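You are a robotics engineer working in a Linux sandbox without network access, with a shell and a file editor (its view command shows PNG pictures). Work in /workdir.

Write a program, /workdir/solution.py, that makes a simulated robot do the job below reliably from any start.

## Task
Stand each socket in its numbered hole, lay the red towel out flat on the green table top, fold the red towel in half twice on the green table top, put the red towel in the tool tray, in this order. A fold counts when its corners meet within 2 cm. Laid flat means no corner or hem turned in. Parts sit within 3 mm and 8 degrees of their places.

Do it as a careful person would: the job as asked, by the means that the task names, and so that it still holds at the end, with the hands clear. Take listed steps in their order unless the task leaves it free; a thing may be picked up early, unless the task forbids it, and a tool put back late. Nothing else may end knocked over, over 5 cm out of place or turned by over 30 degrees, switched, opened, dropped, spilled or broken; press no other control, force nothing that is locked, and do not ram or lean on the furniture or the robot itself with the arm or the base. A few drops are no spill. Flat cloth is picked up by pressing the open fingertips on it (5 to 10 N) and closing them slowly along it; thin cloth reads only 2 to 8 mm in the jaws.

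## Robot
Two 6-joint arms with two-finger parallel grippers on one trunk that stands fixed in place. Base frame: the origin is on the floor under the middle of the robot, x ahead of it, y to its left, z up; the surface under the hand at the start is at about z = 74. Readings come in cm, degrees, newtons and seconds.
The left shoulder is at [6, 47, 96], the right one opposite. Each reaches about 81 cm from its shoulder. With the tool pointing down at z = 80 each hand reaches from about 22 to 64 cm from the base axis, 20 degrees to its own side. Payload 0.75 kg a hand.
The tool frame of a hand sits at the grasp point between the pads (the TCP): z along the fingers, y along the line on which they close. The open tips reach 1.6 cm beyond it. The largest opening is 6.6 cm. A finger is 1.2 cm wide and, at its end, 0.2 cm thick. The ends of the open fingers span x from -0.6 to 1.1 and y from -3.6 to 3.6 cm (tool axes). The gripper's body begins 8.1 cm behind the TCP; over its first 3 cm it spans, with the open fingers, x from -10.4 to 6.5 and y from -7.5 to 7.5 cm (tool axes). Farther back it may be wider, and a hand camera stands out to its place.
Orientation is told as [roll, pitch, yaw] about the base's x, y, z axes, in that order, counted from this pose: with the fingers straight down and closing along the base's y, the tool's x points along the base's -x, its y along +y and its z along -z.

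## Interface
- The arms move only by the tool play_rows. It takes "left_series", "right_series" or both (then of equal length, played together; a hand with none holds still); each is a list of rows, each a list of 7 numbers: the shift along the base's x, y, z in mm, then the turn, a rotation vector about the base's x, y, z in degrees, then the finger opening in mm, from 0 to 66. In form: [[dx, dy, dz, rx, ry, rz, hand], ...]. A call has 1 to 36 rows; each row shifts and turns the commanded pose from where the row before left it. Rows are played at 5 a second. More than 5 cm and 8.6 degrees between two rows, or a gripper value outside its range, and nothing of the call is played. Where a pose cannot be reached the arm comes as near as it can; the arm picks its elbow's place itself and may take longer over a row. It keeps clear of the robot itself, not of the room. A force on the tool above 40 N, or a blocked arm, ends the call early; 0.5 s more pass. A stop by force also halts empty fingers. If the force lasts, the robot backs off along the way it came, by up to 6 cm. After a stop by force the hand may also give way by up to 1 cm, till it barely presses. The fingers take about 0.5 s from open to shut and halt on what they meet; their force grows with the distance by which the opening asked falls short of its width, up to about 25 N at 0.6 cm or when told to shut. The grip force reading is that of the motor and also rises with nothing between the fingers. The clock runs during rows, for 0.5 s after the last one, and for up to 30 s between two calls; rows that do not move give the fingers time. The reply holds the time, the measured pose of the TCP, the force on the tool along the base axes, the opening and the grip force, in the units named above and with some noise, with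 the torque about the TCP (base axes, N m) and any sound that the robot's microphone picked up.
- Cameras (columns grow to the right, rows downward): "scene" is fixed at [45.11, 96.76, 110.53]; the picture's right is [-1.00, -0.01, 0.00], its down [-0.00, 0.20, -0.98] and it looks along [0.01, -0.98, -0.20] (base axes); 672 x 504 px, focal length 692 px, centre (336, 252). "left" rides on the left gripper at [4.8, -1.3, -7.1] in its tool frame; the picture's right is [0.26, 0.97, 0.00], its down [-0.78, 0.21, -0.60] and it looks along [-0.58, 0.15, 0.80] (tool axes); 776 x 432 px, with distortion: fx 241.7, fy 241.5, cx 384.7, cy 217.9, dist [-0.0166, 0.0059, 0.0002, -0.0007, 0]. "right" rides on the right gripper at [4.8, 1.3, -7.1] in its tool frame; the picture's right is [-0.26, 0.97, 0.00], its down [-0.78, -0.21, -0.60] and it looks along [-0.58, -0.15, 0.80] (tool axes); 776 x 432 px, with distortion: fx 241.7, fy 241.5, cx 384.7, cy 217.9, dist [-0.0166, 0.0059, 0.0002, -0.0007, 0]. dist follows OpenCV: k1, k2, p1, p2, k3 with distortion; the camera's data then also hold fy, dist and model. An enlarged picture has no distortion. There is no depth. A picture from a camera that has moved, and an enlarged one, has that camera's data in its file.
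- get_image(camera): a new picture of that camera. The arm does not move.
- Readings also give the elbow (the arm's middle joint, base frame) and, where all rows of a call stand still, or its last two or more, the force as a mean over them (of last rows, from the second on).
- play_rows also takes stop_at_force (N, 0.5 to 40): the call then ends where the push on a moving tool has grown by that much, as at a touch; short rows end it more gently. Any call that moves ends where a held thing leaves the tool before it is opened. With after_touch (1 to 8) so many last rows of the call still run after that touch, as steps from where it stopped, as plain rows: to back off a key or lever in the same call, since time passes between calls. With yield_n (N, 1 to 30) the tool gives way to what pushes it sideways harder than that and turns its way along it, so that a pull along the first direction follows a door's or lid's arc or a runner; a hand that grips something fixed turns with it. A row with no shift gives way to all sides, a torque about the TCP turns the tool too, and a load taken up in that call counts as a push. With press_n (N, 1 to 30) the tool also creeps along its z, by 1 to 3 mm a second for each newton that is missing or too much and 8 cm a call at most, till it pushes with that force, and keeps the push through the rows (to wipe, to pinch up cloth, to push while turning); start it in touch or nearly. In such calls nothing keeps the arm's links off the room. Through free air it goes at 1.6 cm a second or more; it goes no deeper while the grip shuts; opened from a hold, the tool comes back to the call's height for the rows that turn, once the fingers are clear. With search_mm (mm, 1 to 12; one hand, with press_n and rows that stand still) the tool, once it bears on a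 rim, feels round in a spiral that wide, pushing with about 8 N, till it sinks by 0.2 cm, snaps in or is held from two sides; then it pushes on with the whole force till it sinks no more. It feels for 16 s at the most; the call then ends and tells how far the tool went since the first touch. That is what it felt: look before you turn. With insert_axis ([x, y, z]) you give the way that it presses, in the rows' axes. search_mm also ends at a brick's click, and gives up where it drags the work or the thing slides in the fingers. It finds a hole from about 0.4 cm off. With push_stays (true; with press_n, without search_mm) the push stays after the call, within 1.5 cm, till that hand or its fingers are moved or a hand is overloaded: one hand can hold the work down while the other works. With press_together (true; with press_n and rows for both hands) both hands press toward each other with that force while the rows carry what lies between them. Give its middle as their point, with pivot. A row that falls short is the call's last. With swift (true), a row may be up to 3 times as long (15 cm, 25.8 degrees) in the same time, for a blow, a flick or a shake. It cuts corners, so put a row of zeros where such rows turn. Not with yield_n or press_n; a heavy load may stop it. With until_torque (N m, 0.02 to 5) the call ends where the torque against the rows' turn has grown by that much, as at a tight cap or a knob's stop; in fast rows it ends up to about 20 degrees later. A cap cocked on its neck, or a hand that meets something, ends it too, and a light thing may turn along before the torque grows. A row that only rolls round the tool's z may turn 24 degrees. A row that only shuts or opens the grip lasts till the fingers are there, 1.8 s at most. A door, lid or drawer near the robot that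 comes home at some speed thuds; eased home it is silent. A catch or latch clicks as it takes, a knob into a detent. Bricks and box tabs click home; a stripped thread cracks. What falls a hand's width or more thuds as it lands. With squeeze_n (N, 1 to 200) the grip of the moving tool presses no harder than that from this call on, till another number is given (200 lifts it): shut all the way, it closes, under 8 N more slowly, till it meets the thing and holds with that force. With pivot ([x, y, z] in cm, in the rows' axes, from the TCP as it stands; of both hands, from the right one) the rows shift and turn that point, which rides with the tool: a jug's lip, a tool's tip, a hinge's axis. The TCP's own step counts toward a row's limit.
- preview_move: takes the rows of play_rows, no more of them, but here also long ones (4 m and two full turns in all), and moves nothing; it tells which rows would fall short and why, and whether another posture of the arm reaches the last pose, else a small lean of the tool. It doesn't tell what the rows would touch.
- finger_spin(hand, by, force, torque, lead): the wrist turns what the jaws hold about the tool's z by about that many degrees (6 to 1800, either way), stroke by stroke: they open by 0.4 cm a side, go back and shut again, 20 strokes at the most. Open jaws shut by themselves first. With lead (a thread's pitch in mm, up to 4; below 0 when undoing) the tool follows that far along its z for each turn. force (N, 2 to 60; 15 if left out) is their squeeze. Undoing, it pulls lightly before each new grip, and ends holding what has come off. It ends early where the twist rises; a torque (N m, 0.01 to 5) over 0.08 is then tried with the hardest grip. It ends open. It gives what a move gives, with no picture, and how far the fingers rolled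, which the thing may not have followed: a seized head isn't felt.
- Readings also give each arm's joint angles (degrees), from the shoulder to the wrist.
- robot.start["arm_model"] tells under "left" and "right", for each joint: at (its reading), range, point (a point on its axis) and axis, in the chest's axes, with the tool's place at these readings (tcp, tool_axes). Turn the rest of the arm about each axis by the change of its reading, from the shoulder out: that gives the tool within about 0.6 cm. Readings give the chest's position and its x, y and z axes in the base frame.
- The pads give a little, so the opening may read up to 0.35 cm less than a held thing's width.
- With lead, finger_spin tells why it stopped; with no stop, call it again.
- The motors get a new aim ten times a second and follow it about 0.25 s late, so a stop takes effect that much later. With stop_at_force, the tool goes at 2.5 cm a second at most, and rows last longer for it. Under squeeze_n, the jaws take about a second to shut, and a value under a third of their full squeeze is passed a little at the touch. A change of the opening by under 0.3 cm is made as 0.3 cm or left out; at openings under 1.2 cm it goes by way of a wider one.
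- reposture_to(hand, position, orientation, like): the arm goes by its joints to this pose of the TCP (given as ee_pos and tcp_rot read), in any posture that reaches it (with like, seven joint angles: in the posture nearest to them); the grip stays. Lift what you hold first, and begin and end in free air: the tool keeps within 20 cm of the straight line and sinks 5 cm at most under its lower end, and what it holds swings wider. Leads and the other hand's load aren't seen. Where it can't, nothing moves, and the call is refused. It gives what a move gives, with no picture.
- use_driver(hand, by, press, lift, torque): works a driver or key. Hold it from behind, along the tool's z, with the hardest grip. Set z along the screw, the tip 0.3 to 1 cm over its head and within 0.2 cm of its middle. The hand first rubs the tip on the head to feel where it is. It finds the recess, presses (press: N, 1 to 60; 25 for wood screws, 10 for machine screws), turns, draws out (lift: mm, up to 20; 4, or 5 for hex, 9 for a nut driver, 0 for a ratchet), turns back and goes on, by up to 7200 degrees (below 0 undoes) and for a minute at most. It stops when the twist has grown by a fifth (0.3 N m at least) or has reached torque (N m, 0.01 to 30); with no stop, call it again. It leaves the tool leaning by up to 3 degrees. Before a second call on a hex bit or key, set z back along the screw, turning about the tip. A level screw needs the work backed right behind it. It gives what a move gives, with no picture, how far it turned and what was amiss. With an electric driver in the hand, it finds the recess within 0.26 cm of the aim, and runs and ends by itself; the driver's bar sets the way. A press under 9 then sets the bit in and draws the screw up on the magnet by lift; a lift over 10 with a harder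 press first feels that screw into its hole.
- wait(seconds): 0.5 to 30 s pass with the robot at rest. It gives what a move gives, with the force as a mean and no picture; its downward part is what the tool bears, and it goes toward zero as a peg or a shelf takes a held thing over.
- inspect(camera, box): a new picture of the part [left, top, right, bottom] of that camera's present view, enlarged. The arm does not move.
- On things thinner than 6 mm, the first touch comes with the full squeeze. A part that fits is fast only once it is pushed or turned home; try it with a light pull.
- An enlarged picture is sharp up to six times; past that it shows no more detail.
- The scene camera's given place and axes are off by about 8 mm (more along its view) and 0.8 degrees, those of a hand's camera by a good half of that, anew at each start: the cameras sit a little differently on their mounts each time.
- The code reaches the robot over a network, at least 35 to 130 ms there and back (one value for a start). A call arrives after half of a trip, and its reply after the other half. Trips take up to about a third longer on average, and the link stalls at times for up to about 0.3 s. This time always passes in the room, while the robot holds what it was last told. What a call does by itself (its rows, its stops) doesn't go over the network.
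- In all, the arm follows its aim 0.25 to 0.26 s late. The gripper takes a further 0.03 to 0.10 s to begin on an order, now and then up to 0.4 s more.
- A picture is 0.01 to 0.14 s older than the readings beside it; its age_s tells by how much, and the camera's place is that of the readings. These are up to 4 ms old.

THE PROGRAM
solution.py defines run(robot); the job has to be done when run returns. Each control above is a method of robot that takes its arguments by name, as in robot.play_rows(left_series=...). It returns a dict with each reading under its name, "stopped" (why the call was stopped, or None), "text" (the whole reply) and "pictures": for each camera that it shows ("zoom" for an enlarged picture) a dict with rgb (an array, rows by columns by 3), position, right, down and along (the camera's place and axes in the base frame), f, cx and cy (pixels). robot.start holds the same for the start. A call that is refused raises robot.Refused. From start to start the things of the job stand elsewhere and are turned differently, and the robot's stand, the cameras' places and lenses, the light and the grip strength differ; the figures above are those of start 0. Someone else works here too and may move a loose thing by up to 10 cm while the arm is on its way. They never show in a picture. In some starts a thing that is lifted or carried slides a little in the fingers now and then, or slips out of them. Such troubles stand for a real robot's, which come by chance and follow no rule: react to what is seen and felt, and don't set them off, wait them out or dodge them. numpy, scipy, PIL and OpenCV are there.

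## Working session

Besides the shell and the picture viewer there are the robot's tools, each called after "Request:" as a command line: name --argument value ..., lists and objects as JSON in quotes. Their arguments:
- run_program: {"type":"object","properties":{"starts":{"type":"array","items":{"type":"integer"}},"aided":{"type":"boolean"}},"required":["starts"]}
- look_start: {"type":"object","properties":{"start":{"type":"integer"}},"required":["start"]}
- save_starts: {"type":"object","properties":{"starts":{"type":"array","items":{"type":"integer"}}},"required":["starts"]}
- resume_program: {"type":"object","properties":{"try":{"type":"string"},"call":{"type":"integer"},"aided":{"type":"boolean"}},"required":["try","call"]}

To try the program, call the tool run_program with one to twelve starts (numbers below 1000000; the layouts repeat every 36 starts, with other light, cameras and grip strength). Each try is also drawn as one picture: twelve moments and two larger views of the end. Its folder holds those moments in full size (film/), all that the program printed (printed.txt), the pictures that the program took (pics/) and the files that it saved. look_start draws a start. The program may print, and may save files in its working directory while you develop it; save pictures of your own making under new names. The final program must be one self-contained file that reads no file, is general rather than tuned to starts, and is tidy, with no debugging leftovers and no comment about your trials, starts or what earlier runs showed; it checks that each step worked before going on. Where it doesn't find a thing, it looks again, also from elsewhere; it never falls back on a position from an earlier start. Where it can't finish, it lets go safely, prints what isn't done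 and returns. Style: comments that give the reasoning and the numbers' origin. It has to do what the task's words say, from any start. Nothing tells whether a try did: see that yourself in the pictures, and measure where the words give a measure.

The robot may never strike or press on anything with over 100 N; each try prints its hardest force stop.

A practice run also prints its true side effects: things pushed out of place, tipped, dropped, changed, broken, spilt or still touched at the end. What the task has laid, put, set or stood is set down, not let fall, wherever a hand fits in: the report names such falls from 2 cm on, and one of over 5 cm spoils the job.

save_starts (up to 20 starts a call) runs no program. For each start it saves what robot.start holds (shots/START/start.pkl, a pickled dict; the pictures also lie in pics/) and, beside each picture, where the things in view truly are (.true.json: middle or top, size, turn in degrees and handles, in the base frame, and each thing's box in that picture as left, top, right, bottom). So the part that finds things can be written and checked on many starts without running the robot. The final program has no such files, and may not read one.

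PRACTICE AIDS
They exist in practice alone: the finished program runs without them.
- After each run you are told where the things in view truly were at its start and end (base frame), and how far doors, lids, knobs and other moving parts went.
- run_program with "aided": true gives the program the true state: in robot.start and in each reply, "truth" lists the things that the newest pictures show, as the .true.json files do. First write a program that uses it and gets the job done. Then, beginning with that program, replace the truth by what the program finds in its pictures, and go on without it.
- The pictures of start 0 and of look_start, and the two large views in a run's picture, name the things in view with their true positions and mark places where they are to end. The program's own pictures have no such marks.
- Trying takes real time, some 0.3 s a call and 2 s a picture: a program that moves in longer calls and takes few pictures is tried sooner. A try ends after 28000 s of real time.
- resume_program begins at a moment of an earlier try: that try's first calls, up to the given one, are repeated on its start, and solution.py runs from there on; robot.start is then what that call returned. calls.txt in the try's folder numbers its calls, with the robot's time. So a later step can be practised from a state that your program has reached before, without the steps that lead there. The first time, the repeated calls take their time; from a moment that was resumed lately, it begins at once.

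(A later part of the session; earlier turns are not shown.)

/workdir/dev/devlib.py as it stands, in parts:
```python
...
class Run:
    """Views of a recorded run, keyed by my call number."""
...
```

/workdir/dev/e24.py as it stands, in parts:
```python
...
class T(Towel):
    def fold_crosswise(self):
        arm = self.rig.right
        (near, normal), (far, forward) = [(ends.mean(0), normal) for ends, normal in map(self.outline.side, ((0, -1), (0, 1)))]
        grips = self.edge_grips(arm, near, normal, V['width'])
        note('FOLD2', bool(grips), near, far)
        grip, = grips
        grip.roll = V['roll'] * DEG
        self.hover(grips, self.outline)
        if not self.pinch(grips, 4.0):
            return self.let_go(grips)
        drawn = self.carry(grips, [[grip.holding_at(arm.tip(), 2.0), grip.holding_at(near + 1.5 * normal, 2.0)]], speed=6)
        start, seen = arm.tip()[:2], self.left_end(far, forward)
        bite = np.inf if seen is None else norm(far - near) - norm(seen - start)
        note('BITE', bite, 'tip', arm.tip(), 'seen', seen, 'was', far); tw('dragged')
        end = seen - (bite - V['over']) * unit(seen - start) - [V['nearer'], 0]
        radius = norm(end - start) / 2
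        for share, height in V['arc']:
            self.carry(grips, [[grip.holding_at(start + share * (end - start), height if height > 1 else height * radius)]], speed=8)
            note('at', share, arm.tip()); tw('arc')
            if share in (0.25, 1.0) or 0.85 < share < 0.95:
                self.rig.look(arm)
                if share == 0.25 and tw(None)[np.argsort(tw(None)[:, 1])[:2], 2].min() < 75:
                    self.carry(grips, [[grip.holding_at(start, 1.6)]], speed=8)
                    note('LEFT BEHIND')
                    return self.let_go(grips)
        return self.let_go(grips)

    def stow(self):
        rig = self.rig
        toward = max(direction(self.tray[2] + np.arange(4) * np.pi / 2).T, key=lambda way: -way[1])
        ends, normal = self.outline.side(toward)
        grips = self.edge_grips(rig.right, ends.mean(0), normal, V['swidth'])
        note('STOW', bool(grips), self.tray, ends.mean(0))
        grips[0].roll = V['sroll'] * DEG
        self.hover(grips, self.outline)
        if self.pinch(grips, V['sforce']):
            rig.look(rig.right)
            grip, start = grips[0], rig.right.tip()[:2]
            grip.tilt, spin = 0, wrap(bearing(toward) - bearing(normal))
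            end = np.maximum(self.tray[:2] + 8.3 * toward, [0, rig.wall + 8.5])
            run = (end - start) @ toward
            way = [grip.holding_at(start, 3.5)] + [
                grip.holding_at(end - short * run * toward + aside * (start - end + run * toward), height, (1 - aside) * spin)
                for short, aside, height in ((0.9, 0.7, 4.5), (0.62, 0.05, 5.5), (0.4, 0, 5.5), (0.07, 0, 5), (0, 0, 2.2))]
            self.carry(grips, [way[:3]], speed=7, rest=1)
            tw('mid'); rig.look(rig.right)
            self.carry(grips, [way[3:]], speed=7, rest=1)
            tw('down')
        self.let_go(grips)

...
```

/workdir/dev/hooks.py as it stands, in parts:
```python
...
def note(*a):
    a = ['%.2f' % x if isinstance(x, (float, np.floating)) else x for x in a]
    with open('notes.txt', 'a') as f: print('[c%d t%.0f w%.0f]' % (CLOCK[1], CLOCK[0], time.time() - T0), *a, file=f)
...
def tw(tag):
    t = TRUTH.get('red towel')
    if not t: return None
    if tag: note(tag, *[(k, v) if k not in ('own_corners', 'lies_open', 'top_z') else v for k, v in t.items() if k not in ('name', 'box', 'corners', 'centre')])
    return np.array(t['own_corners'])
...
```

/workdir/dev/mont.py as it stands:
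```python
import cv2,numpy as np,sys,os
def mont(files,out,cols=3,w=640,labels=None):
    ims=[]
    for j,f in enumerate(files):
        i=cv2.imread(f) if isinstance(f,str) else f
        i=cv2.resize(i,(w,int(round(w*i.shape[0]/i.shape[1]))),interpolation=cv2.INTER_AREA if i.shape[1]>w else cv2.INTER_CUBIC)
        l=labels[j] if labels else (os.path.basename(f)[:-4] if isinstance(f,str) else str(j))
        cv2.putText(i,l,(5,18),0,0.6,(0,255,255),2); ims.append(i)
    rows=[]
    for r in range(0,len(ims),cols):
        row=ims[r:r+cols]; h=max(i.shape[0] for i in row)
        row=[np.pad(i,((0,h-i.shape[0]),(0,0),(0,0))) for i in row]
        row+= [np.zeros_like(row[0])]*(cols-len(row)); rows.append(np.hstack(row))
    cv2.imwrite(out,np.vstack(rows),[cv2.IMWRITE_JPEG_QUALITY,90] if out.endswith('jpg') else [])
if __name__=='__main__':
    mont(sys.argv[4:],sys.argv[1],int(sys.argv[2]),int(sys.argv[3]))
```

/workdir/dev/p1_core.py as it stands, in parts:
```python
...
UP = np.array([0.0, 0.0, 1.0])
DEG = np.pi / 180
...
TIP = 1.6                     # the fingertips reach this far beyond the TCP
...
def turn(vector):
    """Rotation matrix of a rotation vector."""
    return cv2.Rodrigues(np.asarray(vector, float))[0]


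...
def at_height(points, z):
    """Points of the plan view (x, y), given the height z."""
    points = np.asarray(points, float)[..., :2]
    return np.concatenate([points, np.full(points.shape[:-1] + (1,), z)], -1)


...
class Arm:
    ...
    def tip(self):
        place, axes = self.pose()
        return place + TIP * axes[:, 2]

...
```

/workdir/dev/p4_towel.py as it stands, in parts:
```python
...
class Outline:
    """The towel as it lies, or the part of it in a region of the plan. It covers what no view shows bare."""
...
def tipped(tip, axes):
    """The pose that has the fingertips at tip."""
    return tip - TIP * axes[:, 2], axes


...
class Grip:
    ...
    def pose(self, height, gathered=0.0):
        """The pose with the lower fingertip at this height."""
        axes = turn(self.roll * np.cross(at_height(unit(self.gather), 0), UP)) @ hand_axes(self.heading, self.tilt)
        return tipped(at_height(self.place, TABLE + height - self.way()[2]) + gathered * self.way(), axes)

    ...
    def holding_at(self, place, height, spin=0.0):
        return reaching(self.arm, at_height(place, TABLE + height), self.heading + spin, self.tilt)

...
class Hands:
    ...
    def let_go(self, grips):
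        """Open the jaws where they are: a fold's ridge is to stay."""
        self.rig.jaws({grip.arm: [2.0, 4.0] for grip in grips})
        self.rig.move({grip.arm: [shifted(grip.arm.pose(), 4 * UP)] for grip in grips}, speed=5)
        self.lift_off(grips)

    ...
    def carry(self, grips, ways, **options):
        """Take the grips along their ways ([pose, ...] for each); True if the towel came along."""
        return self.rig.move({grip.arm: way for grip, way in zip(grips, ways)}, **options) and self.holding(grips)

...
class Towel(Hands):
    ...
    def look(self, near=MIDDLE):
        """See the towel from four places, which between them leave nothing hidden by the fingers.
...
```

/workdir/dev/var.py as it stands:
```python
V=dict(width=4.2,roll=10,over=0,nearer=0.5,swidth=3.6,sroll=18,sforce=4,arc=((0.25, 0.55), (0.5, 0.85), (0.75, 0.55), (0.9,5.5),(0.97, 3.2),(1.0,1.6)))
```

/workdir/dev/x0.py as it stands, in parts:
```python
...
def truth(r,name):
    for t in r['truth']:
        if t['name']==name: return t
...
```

```bash
cd /workdir/dev && sed -n 655,675p p4_towel.py; cat t_stage.py; python3 t_stage.py 032_113:0-70 | cut -c1-230; ls ../runs/032_start113/pics | head -50
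```

```text
        """The middle of the strip's left end, seen by the left hand while the right one holds the other."""
        rig, arm = self.rig, self.rig.left
        # The fingers leave the picture free from 3 cm behind the camera to 17 cm ahead of it.
        rig.go(arm, *arm.by_joints(reaching(arm, at_height(before - 4.5 * forward, 100), bearing(-forward), 0)), speed=20, rest=2)
        view = rig.look(arm)
        rig.go(arm, *arm.by_joints(looking(arm, (36, 40, 104))), speed=20)
        try:
            return Outline([view], (CLOTH_PLAN.points - before) @ forward > -13).side(forward)[0].mean(0)
        except Trouble:
            return None

    def fold_crosswise(self):
        """The second fold: the right hand takes both layers by the middle of the strip's right end
        and leads them over to the left end, on an arc flat enough to leave the lower half at rest."""
        arm = self.rig.right
        (near, normal), (far, forward) = [(ends.mean(0), normal) for ends, normal in map(self.outline.side, ((0, -1), (0, 1)))]
        grips = self.edge_grips(arm, near, normal)
        note('FOLD2', bool(grips), near, far)  # dev
        if not grips:
            return self.peel()
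        grip, = grips
import sys,re,ast,numpy as np
np.set_printoptions(precision=1,suppress=True,linewidth=200)
for a in sys.argv[1:]:
    n,cs=a.split(':'); lo,hi=map(int,cs.split('-')); print('==',n)
    for l in open('/workdir/runs/%s/notes.txt'%n.replace('_','_start')):
        m=re.match(r'\[c(\d+) t(\d+) w\d+\] (.*)',l)
        if not m or not lo<=int(m.group(1))<=hi: continue
        t=m.group(3); k=re.search(r'\[\[.*\]\]',t)
        if k and not t.startswith('pinch ('):
            c=np.array(ast.literal_eval(k.group(0))); print(' c'+m.group(1),t.split()[0].ljust(8),' '.join(str(x) for x in c),' | 0-1',c[0]-c[1],'3-2',c[3]-c[2])
        elif not t.startswith(('MEET','OUTLINE')): print(' c'+m.group(1),t[:200])
== 032_113
 c0 RESUMED 028_start113 240
 c0 wall -64.25 25.50
 c6 seen     [ 30.4 -26.6  74.3] [ 30.7 -26.6  74.1] [31.2 12.9 74.3] [30.8 12.5 74.3]  | 0-1 [-0.3  0.   0.2] 3-2 [-0.4 -0.4  0. ]
 c6 FOLD2 True [ 37.7 -26.4] [37.71 13.06]
 c14 pinch ('right', 0, 0, 0.79, 0.29, 21.2) 4.00 [(0.5, 5.5), (0.29, 21.2)]
 c14 pinched  [ 31.7 -24.5  75.3] [ 31.9 -24.7  74.5] [31.2 12.9 74.3] [30.8 12.5 74.4]  | 0-1 [-0.2  0.2  0.8] 3-2 [-0.4 -0.4  0.1]
 c18 BITE 1.42 tip [ 37.16 -28.14  75.53] seen [38.36  9.97] was [37.71 13.06]
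 c18 dragged  [ 30.4 -29.6  75.5] [ 30.5 -29.7  75. ] [31.1  9.8 74.3] [30.8  9.4 74.3]  | 0-1 [-0.1  0.1  0.5] 3-2 [-0.3 -0.4  0. ]
 c19 at 0.25 [ 37.56 -18.93  83.83]
 c19 arc      [ 30.6 -18.3  83.5] [ 31.7 -22.3  83.2] [31.1  9.8 74.3] [30.8  9.4 74.3]  | 0-1 [-1.1  4.   0.3] 3-2 [-0.3 -0.4  0. ]
 c21 at 0.50 [37.45 -9.76 89.39]
 c21 arc      [30.5 -9.6 88.8] [ 31.5 -12.9  88.7] [31.1  9.8 74.3] [30.8  9.4 74.3]  | 0-1 [-1.   3.3  0.1] 3-2 [-0.3 -0.4  0. ]
 c22 at 0.75 [37.62 -0.59 83.93]
 c22 arc      [30.6  0.  83.3] [30.9 -1.8 83.6] [31.1  9.8 74.3] [30.8  9.4 74.3]  | 0-1 [-0.3  1.8 -0.3] 3-2 [-0.3 -0.4  0. ]
 c23 at 0.90 [37.57  4.63 79.25]
 c23 arc      [30.6  4.9 78.3] [30.8  4.5 78.7] [31.1  9.8 74.3] [30.8  9.4 74.3]  | 0-1 [-0.2  0.4 -0.4] 3-2 [-0.3 -0.4  0. ]
 c25 at 0.97 [37.83  7.49 77.13]
 c25 arc      [30.9  8.5 76.3] [31.2  8.4 76.6] [31.1 10.1 74.4] [30.7  9.7 74.4]  | 0-1 [-0.3  0.1 -0.3] 3-2 [-0.4 -0.4  0. ]
 c26 at 1.00 [37.94  8.54 75.74]
 c26 arc      [31.3 10.2 75.4] [31.7  9.5 76.4] [31.1 10.8 74.2] [30.7 10.4 74.3]  | 0-1 [-0.4  0.7 -1. ] 3-2 [-0.4 -0.4  0.1]
 c29 left     [31.3 10.4 75. ] [31.2 10.1 75.1] [31.1 10.8 74.3] [30.7 10.4 74.3]  | 0-1 [ 0.1  0.3 -0.1] 3-2 [-0.4 -0.4  0. ]
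 c36 seen     [31.3 10.4 75. ] [31.2 10.1 75.1] [31.1 10.8 74.3] [30.7 10.4 74.3]  | 0-1 [ 0.1  0.3 -0.1] 3-2 [-0.4 -0.4  0. ]
 c36 STOW True [ 41.   -47.2    1.47] [37.88 -8.64]
 c45 pinch ('right', -1, 0, 0.68, 0.5, 21.1) 4 [(0.61, 8.9), (0.61, 12.1), (0.5, 21.1)]
 c45 pinched  [30.5 10.6 75. ] [30.4 10.3 75. ] [30.5 11.5 74.3] [30.1 11.1 74.3]  | 0-1 [0.1 0.3 0. ] 3-2 [-0.4 -0.4  0. ]
 c47 mid      [ 33.9 -10.6  74.9] [ 33.8 -11.   75. ] [33.8 -9.5 74.2] [33.5 -9.9 74.3]  | 0-1 [ 0.1  0.4 -0.1] 3-2 [-0.3 -0.4  0.1]
 c49 down     [ 33.7 -39.   75.1] [ 33.6 -39.1  75.2] [ 33.8 -36.9  74.6] [ 33.6 -37.1  74.7]  | 0-1 [ 0.1  0.1 -0.1] 3-2 [-0.2 -0.2  0.1]
 c51 left     [ 33.7 -39.   75.1] [ 33.6 -39.1  75.2] [ 33.8 -36.9  74.6] [ 33.6 -37.1  74.7]  | 0-1 [ 0.1  0.1 -0.1] 3-2 [-0.2 -0.2  0.1]
 c59 find_tray [ 41.   -47.2    1.47] 0.78
280_left.json
280_left.png
281_right.json
281_right.png
283_left.json
283_left.png
284_right.json
284_right.png
286_right.json
286_right.png
296_left.json
296_left.png
299_right.json
299_right.png
304_right.json
304_right.png
307_right.json
307_right.png
312_left.json
312_left.png
313_right.json
313_right.png
315_left.json
315_left.png
316_right.json
316_right.png
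319_right.json
319_right.png
327_right.json
327_right.png
329_right.json
329_right.png
337_right.json
337_right.png
339_right.json
339_right.png
341_right.json
341_right.png
```

```bash
cd /workdir/dev && cat t_pic.py; python3 t_pic.py 2 776 032_113:319,327,329,337,339,341
```

```text
# usage: t_pic.py COLS W run:call[,call] ...  raw pictures at these get_image calls (or ranges a-b); env CROP=l,t,r,b
from t_out import *
ims=[];lab=[]; cols=int(sys.argv[1]); W=int(sys.argv[2])
for a in sys.argv[3:]:
    n,cs=a.split(':'); n=n.replace('_','_start'); r=Run(n); sel=[]
    for c in cs.split(','):
        if '-' in c: lo,hi=map(int,c.split('-')); sel+=[k for k in r.files if lo<=k<=hi]
        else: sel.append(next(k for k in r.files if k>=int(c)))
    for c in sel:
        im=cv2.imread(r.files[c])
        if os.environ.get('CROP'): l,t,rr,b=map(int,os.environ['CROP'].split(',')); im=im[t:b,l:rr]
        elif im.shape[1]!=776: im=cv2.resize(im[100:100+374],(776,432))
        ims.append(im.copy()); lab.append('%s c%d %s'%(n.replace('start',''),c,r.log[c][1]['camera']))
mont(ims,'/workdir/v/a.jpg',cols,W,lab)Traceback (most recent call last):
  File "/workdir/dev/t_pic.py", line 8, in <module>
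    else: sel.append(next(k for k in r.files if k>=int(c)))
                     ~~~~^^^^^^^^^^^^^^^^^^^^^^^^^^^^^^^^^
StopIteration
```

```bash
cd /workdir/dev && cat devlib.py | head -60; python3 -c "
from t_out import *
r=Run('032_start113'); print({k:v[-16:] for k,v in r.files.items()})"
```

```text
import pickle, numpy as np, cv2, json, glob, os
def loadpic(f):
    d=json.load(open(f[:-4]+'.json')); d={k:(np.array(v,float) if isinstance(v,list) else v) for k,v in d.items()}
    d['rgb']=cv2.imread(f)[:,:,::-1].copy(); return d
def start(s): return pickle.load(open(f'/workdir/shots/{s}/start.pkl','rb'))
class Fake:
    def __init__(s,st): s.start=st
def true(s):
    th={}
    for c in ('scene','right','left'):
        for t in json.load(open(f'/workdir/shots/{s%36}/pics/000_{c}.true.json'))['things']: th[t['name']]=t
    return th
class Run:
    """Views of a recorded run, keyed by my call number."""
    def __init__(s,name,core=None):
        import p1_core as C
        d='/workdir/runs/'+name; s.d=d
        s.log=pickle.load(open(d+'/log.pkl','rb')); s.state={k:v for k,v in pickle.load(open(d+'/state.pkl','rb')).items()}
        st=s.log[0][2]
        if 'arm_model' not in st or len(st.get('pictures',{}))<3: st=pickle.loads([v for k,v in s.state.items() if k[1]=='start'][0])
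        s.rig=C.Rig(Fake(st)); s.V={}; s.truth={}; s.pose={}; T={t['name']:t for t in st.get('truth',[])}
        fs=sorted((f for f in glob.glob(d+'/pics/*.png') if '/000_' not in f),key=lambda f:int(os.path.basename(f).split('_')[0]))
        n=sum(1 for x in s.log[1:] if x[0] in('get_image','inspect')); fs=fs[len(fs)-n:]; s.files={}
        for c,(n,a,r) in enumerate(s.log):
            if c==0: continue
            T=dict(T); T.update({t['name']:t for t in r.get('truth',[])}); s.truth[c]=T
            if n in('get_image','inspect'):
                f=fs[len(s.files)]; s.files[c]=f
                if a['camera']!='scene': s.V[c]=C.View(loadpic(f),getattr(s.rig,a['camera']))
            elif 'left_ee_pos' in r:
                for arm in s.rig.arms: arm.take(r)
        s.errors()
    def get(s,tag,upto=1e9):
        k=[k for k in s.state if k[1]==tag and k[0]<=upto]
        return pickle.loads(s.state[max(k)]) if k else None
    def errors(s,upto=1e9):
        e=s.get('errors',upto)
        if e is not None:
            for a,x in zip(s.rig.arms,e): a.errors=x
{2: 'ics/280_left.png', 3: 'cs/281_right.png', 5: 'ics/283_left.png', 6: 'cs/284_right.png', 8: 'cs/286_right.png', 17: 'ics/296_left.png', 20: 'cs/299_right.png', 24: 'cs/304_right.png', 27: 'cs/307_right.png', 32: 'ics/312_left.png', 33: 'cs/313_right.png', 35: 'ics/315_left.png', 36: 'cs/316_right.png', 38: 'cs/319_right.png', 46: 'cs/327_right.png', 48: 'cs/329_right.png', 55: 'cs/337_right.png', 57: 'cs/339_right.png', 59: 'cs/341_right.png'}
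```

```bash
cd /workdir/dev && python3 t_pic.py 2 776 032_113:27,33,38,46,48,55,57,59
```

```text
(no output)
```

View /workdir/v/a.jpg

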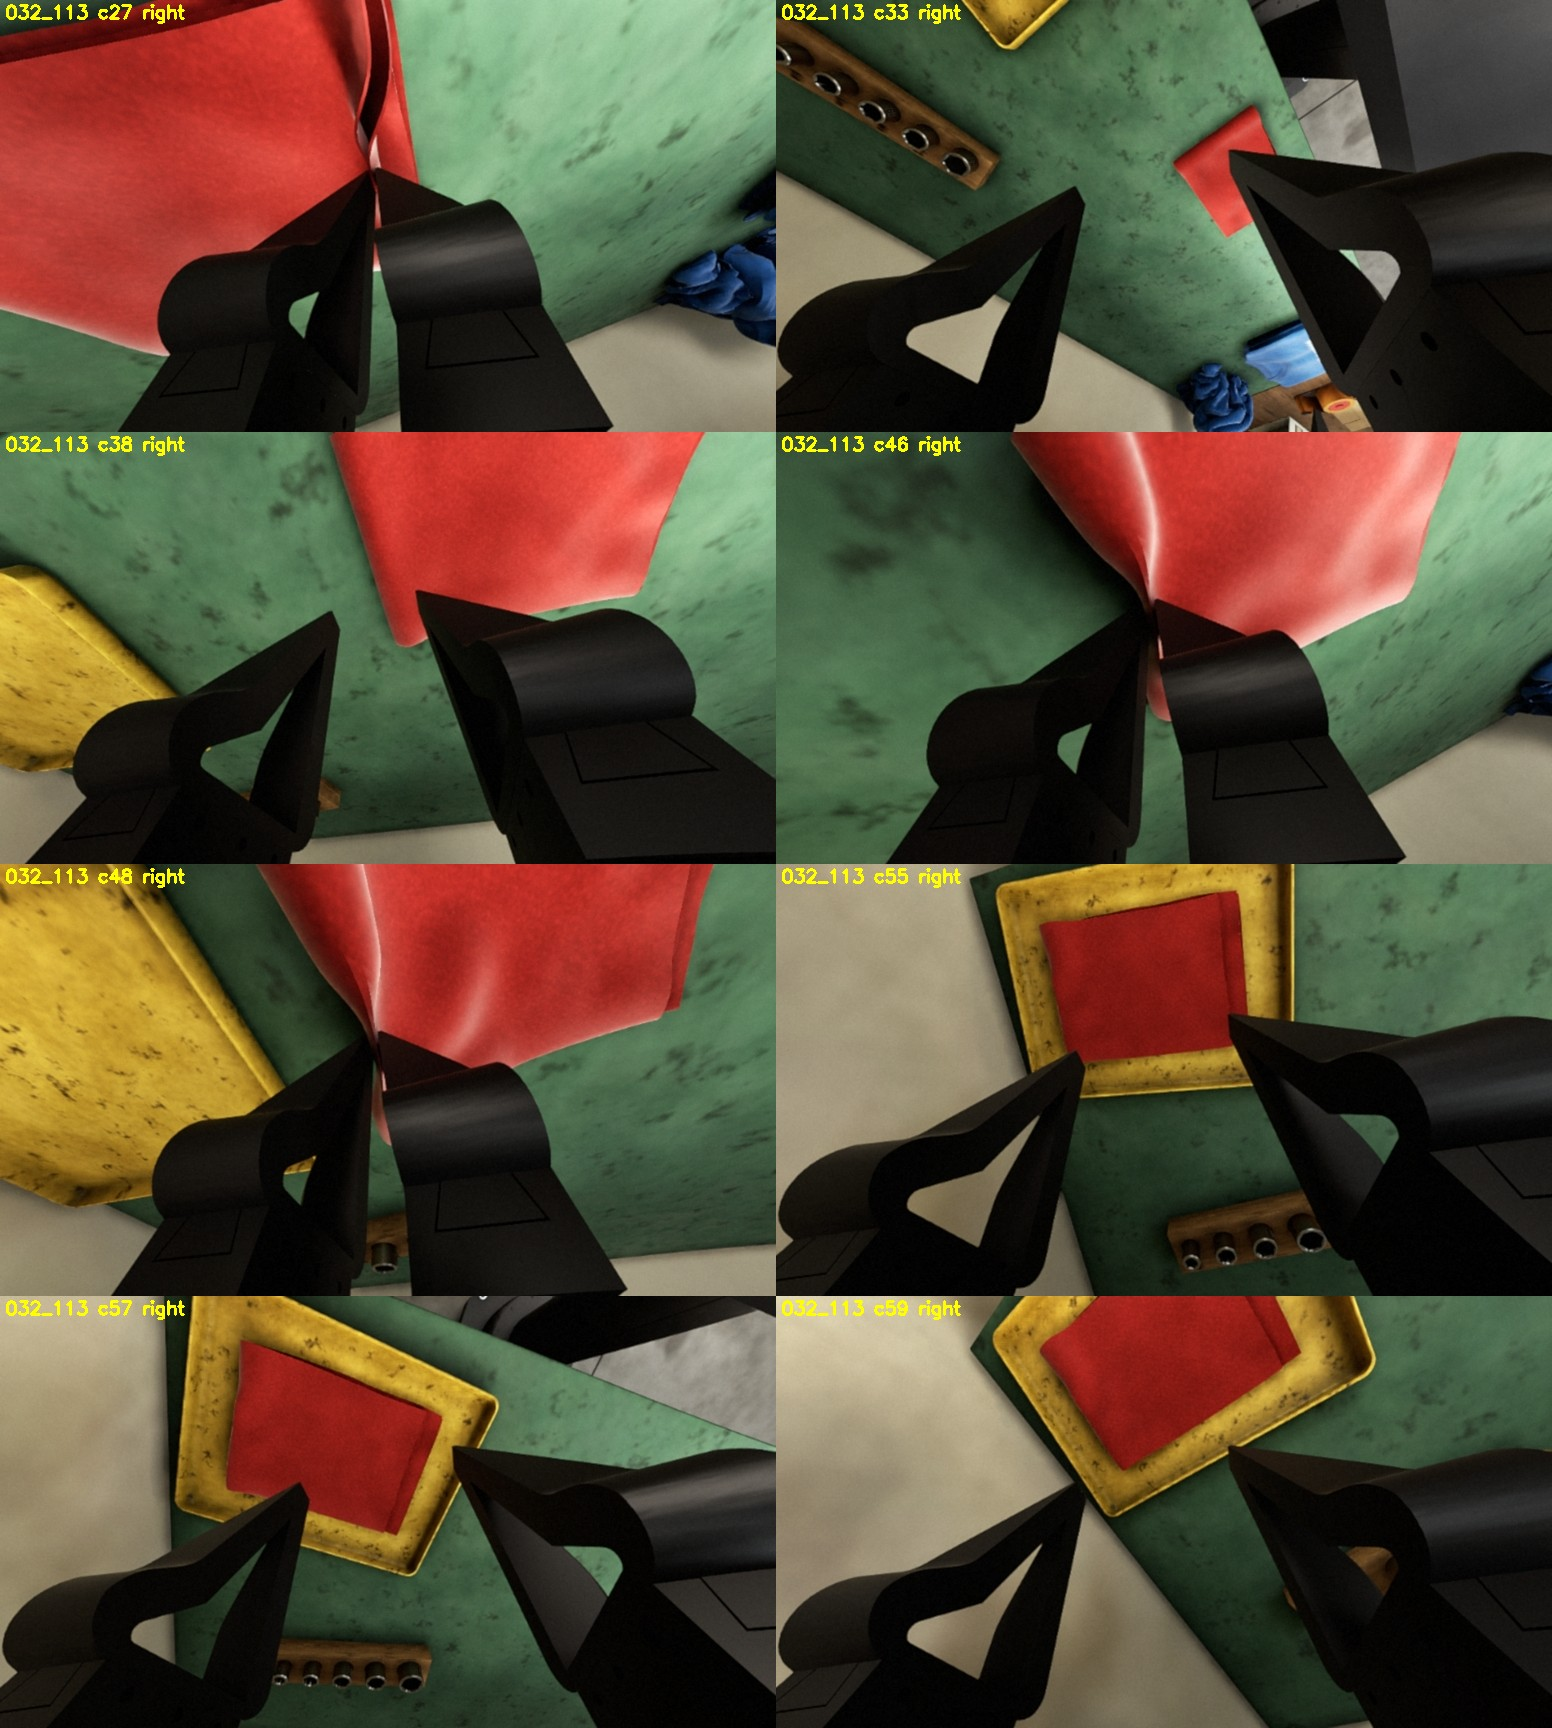

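```bash
cd /workdir/dev && cat rb.sh && python3 - <<'E'
s=open('e24.py').read()
s=s.replace("""        grips[0].roll = V['sroll'] * DEG
""","""        g = grips[0]; g.roll = V['sroll'] * DEG
        half = V['swidth'] / 2 * np.cos(g.roll)
        g.place = ends.mean(0) + (V['sout'] - half) * normal
        g.gather = -(V['sout'] + V['sclamp'] - half) * normal
""")
open('e25.py','w').write(s)
E
./rb.sh e25.py 'V=dict(width=4.2,roll=10,over=0,nearer=0.5,swidth=3.5,sroll=40,sout=0.8,sclamp=1.5,sforce=3,arc=((0.25, 0.55), (0.5, 0.85), (0.75, 0.55), (0.9,5.5),(0.97, 3.2),(1.0,1.6)))'
```

```text
#!/bin/bash
# rb.sh eNN.py 'python line'  : resume build with an extra line
cd /workdir/dev; echo "$2" > var.py; ./build.sh p1_core.py p2_vision.py p3_sockets.py p4_towel.py hooks.py res.py var.py $1
2414 lines
```

Request:
resume_program --try "028_start113" --call 240 --aided true

```text
start 113: the program ran to its end; ended at 453 s after 58 calls; force stops 0; side effects: none; picture: runs/033_start113/film.png
truly, at the start (base frame, cm): socket block middle [71.2, -38.2, 75.3], turned 97.0 degrees; thirteen millimetre socket middle [44.8, -54.8, 76.3], turned -95.0 degrees; seventeen millimetre socket middle [35.8, -38.4, 76.3], turned -95.0 degrees; nineteen millimetre socket middle [40.5, -46.8, 76.3], turned -95.0 degrees; twenty-two millimetre socket middle [34.4, -53.8, 76.3], turned -95.0 degrees; twenty-seven millimetre socket middle [46.2, -39.8, 76.3], turned -95.0 degrees; red towel middle [45.0, -16.9, 75.7], its own corners [[41.6, -14.8, 74.1], [36.0, -25.2, 77.6], [47.6, -31.8, 74.1], [57.1, -9.3, 74.1]], 33% lying open; green table top top [60.0, 7.7, 74.0], turned 90.0 degrees; tray top [40.5, -47.3, 74.4], turned -95.0 degrees; tool tray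 middle [40.5, -47.3, 75.1], turned -95.0 degrees
truly, at the end (base frame, cm): socket block middle [71.0, -38.2, 75.3], turned 98.0 degrees; thirteen millimetre socket middle [71.7, -47.9, 76.9], turned -44.0 degrees; seventeen millimetre socket middle [71.1, -43.8, 76.9], turned -45.0 degrees; nineteen millimetre socket middle [70.4, -39.5, 76.9], turned -135.0 degrees; twenty-two millimetre socket middle [69.8, -34.7, 76.9], turned -15.0 degrees; twenty-seven millimetre socket middle [69.0, -29.5, 76.9], turned -122.0 degrees; red towel middle [40.0, -47.0, 74.8], its own corners [[34.0, -38.2, 75.2], [34.0, -38.3, 75.3], [33.9, -36.3, 74.6], [33.7, -36.4, 74.6]], 27% lying open; green table top top [60.0, 7.7, 74.0], turned 90.0 degrees; tray top [40.5, -47.3, 74.4], turned -95.0 degrees; tool tray middle [40.5, -47.3, 75.1], turned -95.0 degrees; folded blue t-shirt middle [45.9, 60.3, 76.9], turned -89.0 degrees; folded blue t-shirt middle [47.6, 60.8, 74.9], turned -91.0 degrees
pinch ('right', 0, 0, 0.86, 0.32, 18.8) 4.00 [(0.58, 2.7), (0.32, 18.8)]
BITE 1.45 tip [ 37.13 -28.34  75.58] seen [38.13  9.73] was [37.71 13.04]
MEET fold2 a [0.2 0.3] [-0.4 -0.3] b [ 0.5 -0.3] [-0.1 -0.9] max 0.91 z [75.2 75.2 74.2 74.3]
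pinch ('right', -1, 0, 0.68, 0.43, 21.2) 3 [(0.58, 3.4), (0.43, 21.2)]
MEET stow a [0.  0.1] [-0.2 -0.1] b [ 0.3 -1.8] [ 0.1 -2. ] max 2.00 z [75.2 75.3 74.6 74.6]

calls 58 t 452.7 wall 252
```

```bash
cd /workdir/dev && ./rb.sh e25.py 'V=dict(width=4.2,roll=10,over=0.6,nearer=0.5,swidth=2.6,sroll=20,sout=0.8,sclamp=1.6,sforce=3,arc=((0.25, 0.55), (0.5, 0.85), (0.75, 0.55), (0.9,5.5),(0.97, 3.2),(1.0,1.6)))'
```

```text
2414 lines
```

Request:
resume_program --try "028_start113" --call 240 --aided true

```text
start 113: the program ran to its end; ended at 442 s after 53 calls; force stops 0; side effects: none; picture: runs/034_start113/film.png
truly, at the start (base frame, cm): socket block middle [71.2, -38.2, 75.3], turned 97.0 degrees; thirteen millimetre socket middle [44.8, -54.8, 76.3], turned -95.0 degrees; seventeen millimetre socket middle [35.8, -38.4, 76.3], turned -95.0 degrees; nineteen millimetre socket middle [40.5, -46.8, 76.3], turned -95.0 degrees; twenty-two millimetre socket middle [34.4, -53.8, 76.3], turned -95.0 degrees; twenty-seven millimetre socket middle [46.2, -39.8, 76.3], turned -95.0 degrees; red towel middle [45.0, -16.9, 75.7], its own corners [[41.6, -14.8, 74.1], [36.0, -25.2, 77.6], [47.6, -31.8, 74.1], [57.1, -9.3, 74.1]], 33% lying open; green table top top [60.0, 7.7, 74.0], turned 90.0 degrees; tray top [40.5, -47.3, 74.4], turned -95.0 degrees; tool tray middle [40.5, -47.3, 75.1], turned -95.0 degrees
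truly, at the end (base frame, cm): socket block middle [71.0, -38.2, 75.3], turned 98.0 degrees; thirteen millimetre socket middle [71.7, -47.9, 76.9], turned -44.0 degrees; seventeen millimetre socket middle [71.1, -43.8, 76.9], turned -45.0 degrees; nineteen millimetre socket middle [70.4, -39.5, 76.9], turned -135.0 degrees; twenty-two millimetre socket middle [69.8, -34.7, 76.9], turned -15.0 degrees; twenty-seven millimetre socket middle [69.0, -29.5, 76.9], turned -122.0 degrees; red towel middle [37.5, 3.2, 74.3], its own corners [[31.0, 12.9, 74.9], [30.8, 12.4, 74.9], [31.3, 12.8, 74.1], [30.9, 12.4, 74.2]], 26% lying open; green table top top [60.0, 7.7, 74.0], turned 90.0 degrees; tray top [40.5, -47.3, 74.4], turned -95.0 degrees; tool tray middle [40.5, -47.3, 75.1], turned -95.0 degrees; folded blue t-shirt middle [45.9, 60.3, 76.9], turned -89.0 degrees; folded blue t-shirt middle [47.6, 60.8, 74.9], turned -91.0 degrees
pinch ('right', 0, 0, 0.76, 0.25, 21.2) 4.00 [(0.4, 10.3), (0.25, 21.2)]
BITE 1.42 tip [ 37.09 -28.14  75.58] seen [38.03  9.92] was [37.71 13.04]
MEET fold2 a [0.3 0.5] [-0.4 -0.4] b [0.1 0.6] [-0.6 -0.3] max 0.67 z [74.9 74.9 74.1 74.2]
pinch ('right', -1, 0, 0.58, 0.0, 16.7) 3 [(0.0, 16.7)]
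MEET stow a [0.2 0.5] [-0.4 -0.4] b [0.1 0.5] [-0.5 -0.4] max 0.64 z [74.9 74.9 74.1 74.2]

calls 53 t 442.1 wall 200
```

```bash
cd /workdir/dev && python3 t_stage.py 033_113:28-70 034_113:23-70 | cut -c1-200; python3 t_pic.py 2 776 033_113:44-48 034_113:36-48
```

```text
== 033_113
 c29 left     [31.  10.  75.2] [30.8  9.7 75.2] [30.9 10.6 74.2] [30.5 10.3 74.3]  | 0-1 [0.2 0.3 0. ] 3-2 [-0.4 -0.3  0.1]
 c36 seen     [31.  10.  75.2] [30.8  9.7 75.2] [30.9 10.6 74.2] [30.5 10.3 74.3]  | 0-1 [0.2 0.3 0. ] 3-2 [-0.4 -0.3  0.1]
 c36 STOW True [ 41.   -47.2    1.47] [37.4 -8.9]
 c44 pinch ('right', -1, 0, 0.68, 0.43, 21.2) 3 [(0.58, 3.4), (0.43, 21.2)]
 c44 pinched  [30.8 10.2 75.1] [30.7  9.9 75.1] [30.9 11.1 74.3] [30.5 10.8 74.3]  | 0-1 [0.1 0.3 0. ] 3-2 [-0.4 -0.3  0. ]
 c46 mid      [ 34.8 -11.2  74.9] [ 34.7 -11.6  75. ] [34.5 -9.9 74.2] [ 34.2 -10.2  74.3]  | 0-1 [ 0.1  0.4 -0.1] 3-2 [-0.3 -0.3  0.1]
 c48 down     [ 34.  -38.2  75.2] [ 34.  -38.3  75.3] [ 33.9 -36.3  74.6] [ 33.7 -36.4  74.7]  | 0-1 [ 0.   0.1 -0.1] 3-2 [-0.2 -0.1  0.1]
 c50 left     [ 34.  -38.2  75.2] [ 34.  -38.3  75.3] [ 33.9 -36.3  74.6] [ 33.7 -36.4  74.6]  | 0-1 [ 0.   0.1 -0.1] 3-2 [-0.2 -0.1  0. ]
 c58 find_tray [ 41.   -47.2    1.47] 0.79
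== 034_113
 c23 at 0.90 [37.36  5.11 79.21]
 c23 arc      [30.4  3.8 79.9] [30.7  3.4 80.2] [30.8  9.8 74.3] [30.5  9.3 74.3]  | 0-1 [-0.3  0.4 -0.3] 3-2 [-0.3 -0.5  0. ]
 c25 at 0.97 [37.33  7.82 76.77]
 c25 arc      [30.2  8.2 77.4] [30.5  7.9 77.8] [30.7 10.8 74.3] [30.3 10.4 74.3]  | 0-1 [-0.3  0.3 -0.4] 3-2 [-0.4 -0.4  0. ]
 c26 at 1.00 [37.75  9.41 76.15]
 c26 arc      [30.6 10.  77. ] [31.1  9.8 77.6] [31.  12.1 74.3] [30.7 11.7 74.3]  | 0-1 [-0.5  0.2 -0.6] 3-2 [-0.3 -0.4  0. ]
 c29 left     [30.7 12.3 74.9] [30.4 11.8 74.9] [31.  12.1 74.1] [30.6 11.7 74.2]  | 0-1 [0.3 0.5 0. ] 3-2 [-0.4 -0.4  0.1]
 c36 seen     [30.7 12.3 74.9] [30.4 11.8 74.9] [31.  12.1 74.1] [30.6 11.7 74.2]  | 0-1 [0.3 0.5 0. ] 3-2 [-0.4 -0.4  0.1]
 c36 STOW True [ 41.   -47.2    1.47] [37.64 -7.09]
 c43 pinch ('right', -1, 0, 0.58, 0.0, 16.7) 3 [(0.0, 16.7)]
 c43 pinched  [31.  12.9 74.9] [30.8 12.4 74.9] [31.3 12.8 74.1] [30.9 12.4 74.2]  | 0-1 [0.2 0.5 0. ] 3-2 [-0.4 -0.4  0.1]
 c45 left     [31.  12.9 74.9] [30.8 12.4 74.9] [31.3 12.8 74.1] [30.9 12.4 74.2]  | 0-1 [0.2 0.5 0. ] 3-2 [-0.4 -0.4  0.1]
 c53 find_tray [ 41.   -47.2    1.47] 1.23
```

View /workdir/v/a.jpg

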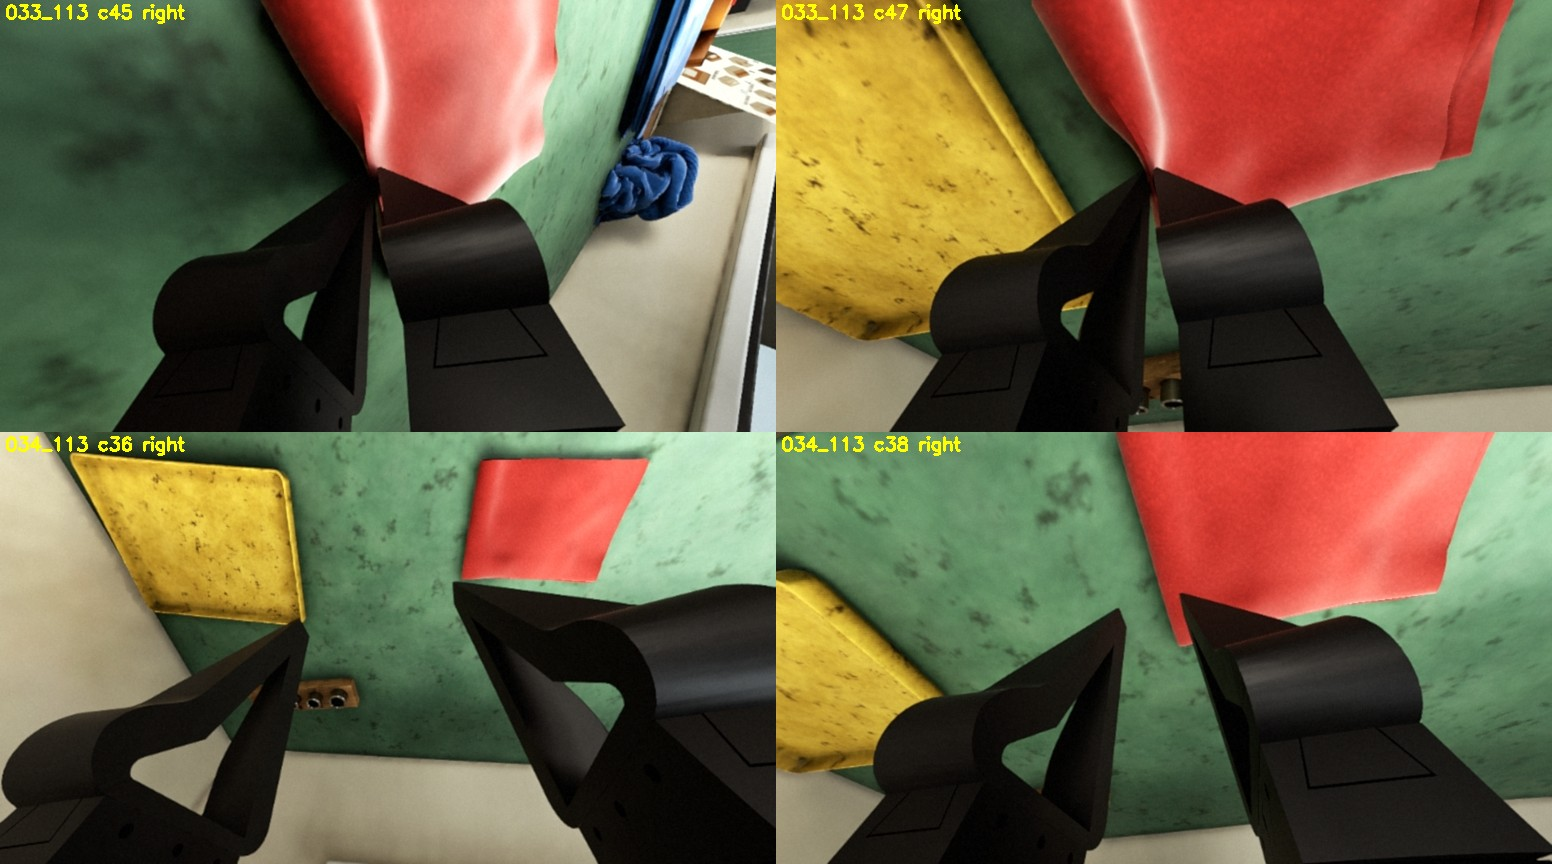

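```bash
cd /workdir/dev && grep -E "seen|pinched|mid|down|left" ../runs/033_start113/notes.txt | cut -c1-220 | tail -8; python3 - <<'E'
from t_out import *
import p4_towel as P
for n,cs in (('033_start113',(32,33,35,36)),('033_start113',(54,56,58)),('032_start113',(55,57,59)),('034_start113',(32,33,35,36))):
    r=Run(n); o=P.Outline([r.V[c] for c in cs]); print(n,o.depths,o.widths,o.dent, r.truth[cs[-1]]['red towel'])
E
```

```text
[c18 t392 w79] BITE 1.45 tip [ 37.13 -28.34  75.58] seen [38.13  9.73] was [37.71 13.04]
[c29 t407 w146] left 75.80 [[31.0, 10.0, 75.2], [30.8, 9.7, 75.2], [30.9, 10.6, 74.2], [30.5, 10.3, 74.3]] 0.26
[c36 t415 w158] OUTLINE area 290 middle [37.77  0.93] [14.66 14.81] [19.73 19.77] 0.52 2
[c36 t415 w158] seen 75.80 [[31.0, 10.0, 75.2], [30.8, 9.7, 75.2], [30.9, 10.6, 74.2], [30.5, 10.3, 74.3]] 0.26
[c44 t428 w180] pinched 75.90 [[30.8, 10.2, 75.1], [30.7, 9.9, 75.1], [30.9, 11.1, 74.3], [30.5, 10.8, 74.3]] 0.26
[c46 t433 w205] mid 80.20 [[34.8, -11.2, 74.9], [34.7, -11.6, 75.0], [34.5, -9.9, 74.2], [34.2, -10.2, 74.3]] 0.23
[c48 t439 w232] down 77.20 [[34.0, -38.2, 75.2], [34.0, -38.3, 75.3], [33.9, -36.3, 74.6], [33.7, -36.4, 74.7]] 0.26
[c50 t442 w240] left 76.50 [[34.0, -38.2, 75.2], [34.0, -38.3, 75.3], [33.9, -36.3, 74.6], [33.7, -36.4, 74.6]] 0.27
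033_start113 [14.649436 14.810652] [19.717464 19.773668] 0.5246204306341409 {'name': 'red towel', 'centre': [37.1, 0.7, 74.4], 'corners': [[29.9, -9.1, 74.2], [44.6, -9.4, 74.1], [45.2, 10.2, 74.7], [30.5, 10.3, 74.3]], 'top_z': 75.8, 'own_corners': [[31.0, 10.0, 75.2], [30.8, 9.7, 75.2], [30.9, 10.6, 74.2], [30.5, 10.3, 74.3]], 'lies_open': 0.26}
033_start113 [15.202841 14.601474] [20.440071 21.39018 ] 0.5908662637170745 {'name': 'red towel', 'centre': [40.0, -47.0, 74.8], 'corners': [[32.6, -56.1, 76.2], [47.0, -57.1, 76.0], [48.4, -37.0, 74.9], [33.7, -36.4, 74.6]], 'top_z': 76.5, 'own_corners': [[34.0, -38.2, 75.2], [34.0, -38.3, 75.3], [33.9, -36.3, 74.6], [33.7, -36.4, 74.6]], 'lies_open': 0.27}
032_start113 [15.145782  14.5931835] [20.581236 20.91442 ] 0.47097955987419676 {'name': 'red towel', 'centre': [39.9, -47.6, 74.8], 'corners': [[32.6, -56.6, 75.0], [46.9, -57.3, 76.0], [48.2, -37.7, 74.9], [33.6, -37.1, 74.7]], 'top_z': 76.5, 'own_corners': [[33.7, -39.0, 75.1], [33.6, -39.1, 75.2], [33.8, -36.9, 74.6], [33.6, -37.1, 74.7]], 'lies_open': 0.27}
034_start113 [14.822002 14.818157] [19.931099 19.63228 ] 0.4675882540626438 {'name': 'red towel', 'centre': [37.2, 2.6, 74.4], 'corners': [[30.7, 12.3, 74.9], [30.1, -7.4, 74.8], [44.8, -7.5, 74.9], [44.9, 12.0, 75.5]], 'top_z': 75.8, 'own_corners': [[30.7, 12.3, 74.9], [30.4, 11.8, 74.9], [31.0, 12.1, 74.1], [30.6, 11.7, 74.2]], 'lies_open': 0.27}
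```

```bash
cd /workdir/dev && python3 - <<'E'
s=open('e25.py').read()
a=s.index("            way = [grip.holding_at(start, 3.5)]"); b=s.index("        self.let_go(grips)\n\ndef job")
s=s[:a]+"""            def at(short, aside, height, lean):
                place, axes = grip.holding_at(end - short * run * toward + aside * (start - end + run * toward), height, (1 - aside) * spin)
                return tipped(place + TIP * axes[:, 2], turn(lean * DEG * np.cross(at_height(toward, 0), UP)) @ axes)
            self.rig.robot.inspect(camera='right', box=[280, 90, 480, 240])
            for stop in V['way']:
                self.carry(grips, [[at(*stop)]], speed=7, rest=1)
                note('stop', stop, rig.right.tip(), rig.right.opening, rig.right.pose()[1][:, 2]); rig.look(rig.right); tw('mid')
"""+s[b:]
open('e25.py','w').write(s)
E
./rb.sh e25.py 'V=dict(width=4.2,roll=10,over=1.0,nearer=0.5,swidth=3.8,sroll=40,sout=0.6,sclamp=1.9,sforce=3,arc=((0.25, 0.55), (0.5, 0.85), (0.75, 0.55), (0.9,5.5),(0.97, 3.2),(1.0,1.6)),way=((0.9,0.7,4.5,-20),(0.62,0.05,5.5,0),(0.3,0,5.5,0),(0.05,0,4,0),(0,0,2.2,0),(0,0,2.2,35)))'
```

```text
2414 lines
```

Request:
resume_program --try "028_start113" --call 240 --aided true

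```text
start 113: the program ran to its end; ended at 457 s after 67 calls; force stops 0; side effects: none; picture: runs/035_start113/film.png
truly, at the start (base frame, cm): socket block middle [71.2, -38.2, 75.3], turned 97.0 degrees; thirteen millimetre socket middle [44.8, -54.8, 76.3], turned -95.0 degrees; seventeen millimetre socket middle [35.8, -38.4, 76.3], turned -95.0 degrees; nineteen millimetre socket middle [40.5, -46.8, 76.3], turned -95.0 degrees; twenty-two millimetre socket middle [34.4, -53.8, 76.3], turned -95.0 degrees; twenty-seven millimetre socket middle [46.2, -39.8, 76.3], turned -95.0 degrees; red towel middle [45.0, -16.9, 75.7], its own corners [[41.6, -14.8, 74.1], [36.0, -25.2, 77.6], [47.6, -31.8, 74.1], [57.1, -9.3, 74.1]], 33% lying open; green table top top [60.0, 7.7, 74.0], turned 90.0 degrees; tray top [40.5, -47.3, 74.4], turned -95.0 degrees; tool tray middle [40.5, -47.3, 75.1], turned -95.0 degrees
truly, at the end (base frame, cm): socket block middle [71.0, -38.2, 75.3], turned 98.0 degrees; thirteen millimetre socket middle [71.7, -47.9, 76.9], turned -44.0 degrees; seventeen millimetre socket middle [71.1, -43.8, 76.9], turned -45.0 degrees; nineteen millimetre socket middle [70.4, -39.5, 76.9], turned -135.0 degrees; twenty-two millimetre socket middle [69.8, -34.7, 76.9], turned -15.0 degrees; twenty-seven millimetre socket middle [69.0, -29.5, 76.9], turned -122.0 degrees; red towel middle [39.9, -49.7, 74.8], its own corners [[33.6, -39.9, 75.1], [33.6, -40.1, 75.2], [34.0, -40.1, 74.5], [33.6, -40.2, 74.6]], 26% lying open; green table top top [60.0, 7.7, 74.0], turned 90.0 degrees; tray top [40.5, -47.3, 74.4], turned -95.0 degrees; tool tray middle [40.5, -47.3, 75.1], turned -95.0 degrees; folded blue t-shirt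 middle [45.9, 60.3, 76.9], turned -89.0 degrees; folded blue t-shirt middle [47.6, 60.8, 74.9], turned -91.0 degrees
pinch ('right', 0, 0, 0.76, 0.25, 21.1) 4.00 [(0.4, 11.4), (0.25, 21.1)]
BITE 1.46 tip [ 37.16 -27.96  75.69] seen [38.13 10.08] was [37.71 13.04]
MEET fold2 a [0.1 0.3] [-0.4 -0.4] b [0.  0.6] [-0.5 -0.1] max 0.60 z [74.7 74.8 74.1 74.2]
pinch ('right', -1, 0, 0.68, 0.47, 20.7) 3 [(0.47, 20.7)]
MEET stow a [0.  0.2] [-0.4 -0.1] b [0.  0.3] [-0.4  0. ] max 0.45 z [75.1 75.2 74.5 74.6]

calls 67 t 457.1 wall 326
```

```bash
cd /workdir/dev && python3 t_stage.py 035_113:23-90 | cut -c1-200; python3 t_pic.py 3 640 035_113:38-60
```

```text
== 035_113
 c23 at 0.90 [37.57  5.66 79.36]
 c23 arc      [30.5  4.4 79.8] [30.9  3.9 80.3] [31.  10.  74.3] [30.6  9.6 74.3]  | 0-1 [-0.4  0.5 -0.5] 3-2 [-0.4 -0.4  0. ]
 c25 at 0.97 [37.67  8.44 77.11]
 c25 arc      [30.4  8.3 77.6] [30.8  8.  78.2] [30.9 10.7 74.3] [30.6 10.3 74.4]  | 0-1 [-0.4  0.3 -0.6] 3-2 [-0.3 -0.4  0.1]
 c26 at 1.00 [37.63  9.56 75.72]
 c26 arc      [30.5 10.1 76.3] [31. 10. 77.] [30.9 11.2 74.2] [30.5 10.8 74.3]  | 0-1 [-0.5  0.1 -0.7] 3-2 [-0.4 -0.4  0.1]
 c29 left     [30.5 11.4 74.7] [30.4 11.1 74.8] [30.9 11.2 74.1] [30.5 10.8 74.2]  | 0-1 [ 0.1  0.3 -0.1] 3-2 [-0.4 -0.4  0.1]
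 c36 seen     [30.5 11.4 74.7] [30.4 11.1 74.8] [30.9 11.2 74.1] [30.5 10.8 74.2]  | 0-1 [ 0.1  0.3 -0.1] 3-2 [-0.4 -0.4  0.1]
 c36 STOW True [ 41.   -47.2    1.47] [37.51 -7.9 ]
 c43 pinch ('right', -1, 0, 0.68, 0.47, 20.7) 3 [(0.47, 20.7)]
 c43 pinched  [30.5 11.5 74.7] [30.4 11.1 74.8] [30.9 11.3 74.2] [30.5 10.9 74.2]  | 0-1 [ 0.1  0.4 -0.1] 3-2 [-0.4 -0.4  0. ]
 c46 stop (0.9, 0.7, 4.5, -20) [ 39.16 -11.08  78.04] 0.43 [ 0.03  0.34 -0.94]
 c47 mid      [30.5  4.4 74.7] [30.5  4.  74.8] [31.   4.3 74.2] [30.6  3.8 74.2]  | 0-1 [ 0.   0.4 -0.1] 3-2 [-0.4 -0.5  0. ]
 c48 stop (0.62, 0.05, 5.5, 0) [ 42.93 -24.86  79.73] 0.43 [-0.    0.01 -1.  ]
 c49 mid      [ 33.7 -11.2  74.7] [ 33.7 -11.6  74.8] [ 34.1 -11.3  74.2] [ 33.8 -11.8  74.2]  | 0-1 [ 0.   0.4 -0.1] 3-2 [-0.3 -0.5  0. ]
 c50 stop (0.3, 0, 5.5, 0) [ 41.72 -40.76  79.67] 0.43 [ 0.  0. -1.]
 c51 mid      [ 34.7 -25.3  74.5] [ 34.6 -25.7  74.7] [ 35.1 -25.5  74.1] [ 34.7 -25.9  74.2]  | 0-1 [ 0.1  0.4 -0.2] 3-2 [-0.4 -0.4  0.1]
 c52 stop (0.05, 0, 4, 0) [ 40.42 -52.83  78.  ] 0.43 [-0.  0. -1.]
 c53 mid      [ 33.5 -36.8  75.1] [ 33.5 -36.9  75.2] [ 33.9 -36.9  74.5] [ 33.5 -37.1  74.6]  | 0-1 [ 0.   0.1 -0.1] 3-2 [-0.4 -0.2  0.1]
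 c54 stop (0, 0, 2.2, 0) [ 40.14 -55.43  76.28] 0.43 [ 0.  0. -1.]
 c55 mid      [ 33.5 -38.9  75.1] [ 33.5 -39.   75.2] [ 33.9 -39.   74.5] [ 33.5 -39.2  74.6]  | 0-1 [ 0.   0.1 -0.1] 3-2 [-0.4 -0.2  0.1]
 c56 stop (0, 0, 2.2, 35) [ 40.32 -55.56  76.18] 0.43 [-0.06 -0.57 -0.82]
 c57 mid      [ 33.7 -39.9  75.1] [ 33.6 -40.1  75.2] [ 34.  -40.1  74.5] [ 33.6 -40.3  74.6]  | 0-1 [ 0.1  0.2 -0.1] 3-2 [-0.4 -0.2  0.1]
 c59 left     [ 33.6 -39.9  75.1] [ 33.6 -40.1  75.2] [ 34.  -40.1  74.5] [ 33.6 -40.2  74.6]  | 0-1 [ 0.   0.2 -0.1] 3-2 [-0.4 -0.1  0.1]
 c67 find_tray [ 41.   -47.2    1.47] 0.81
```

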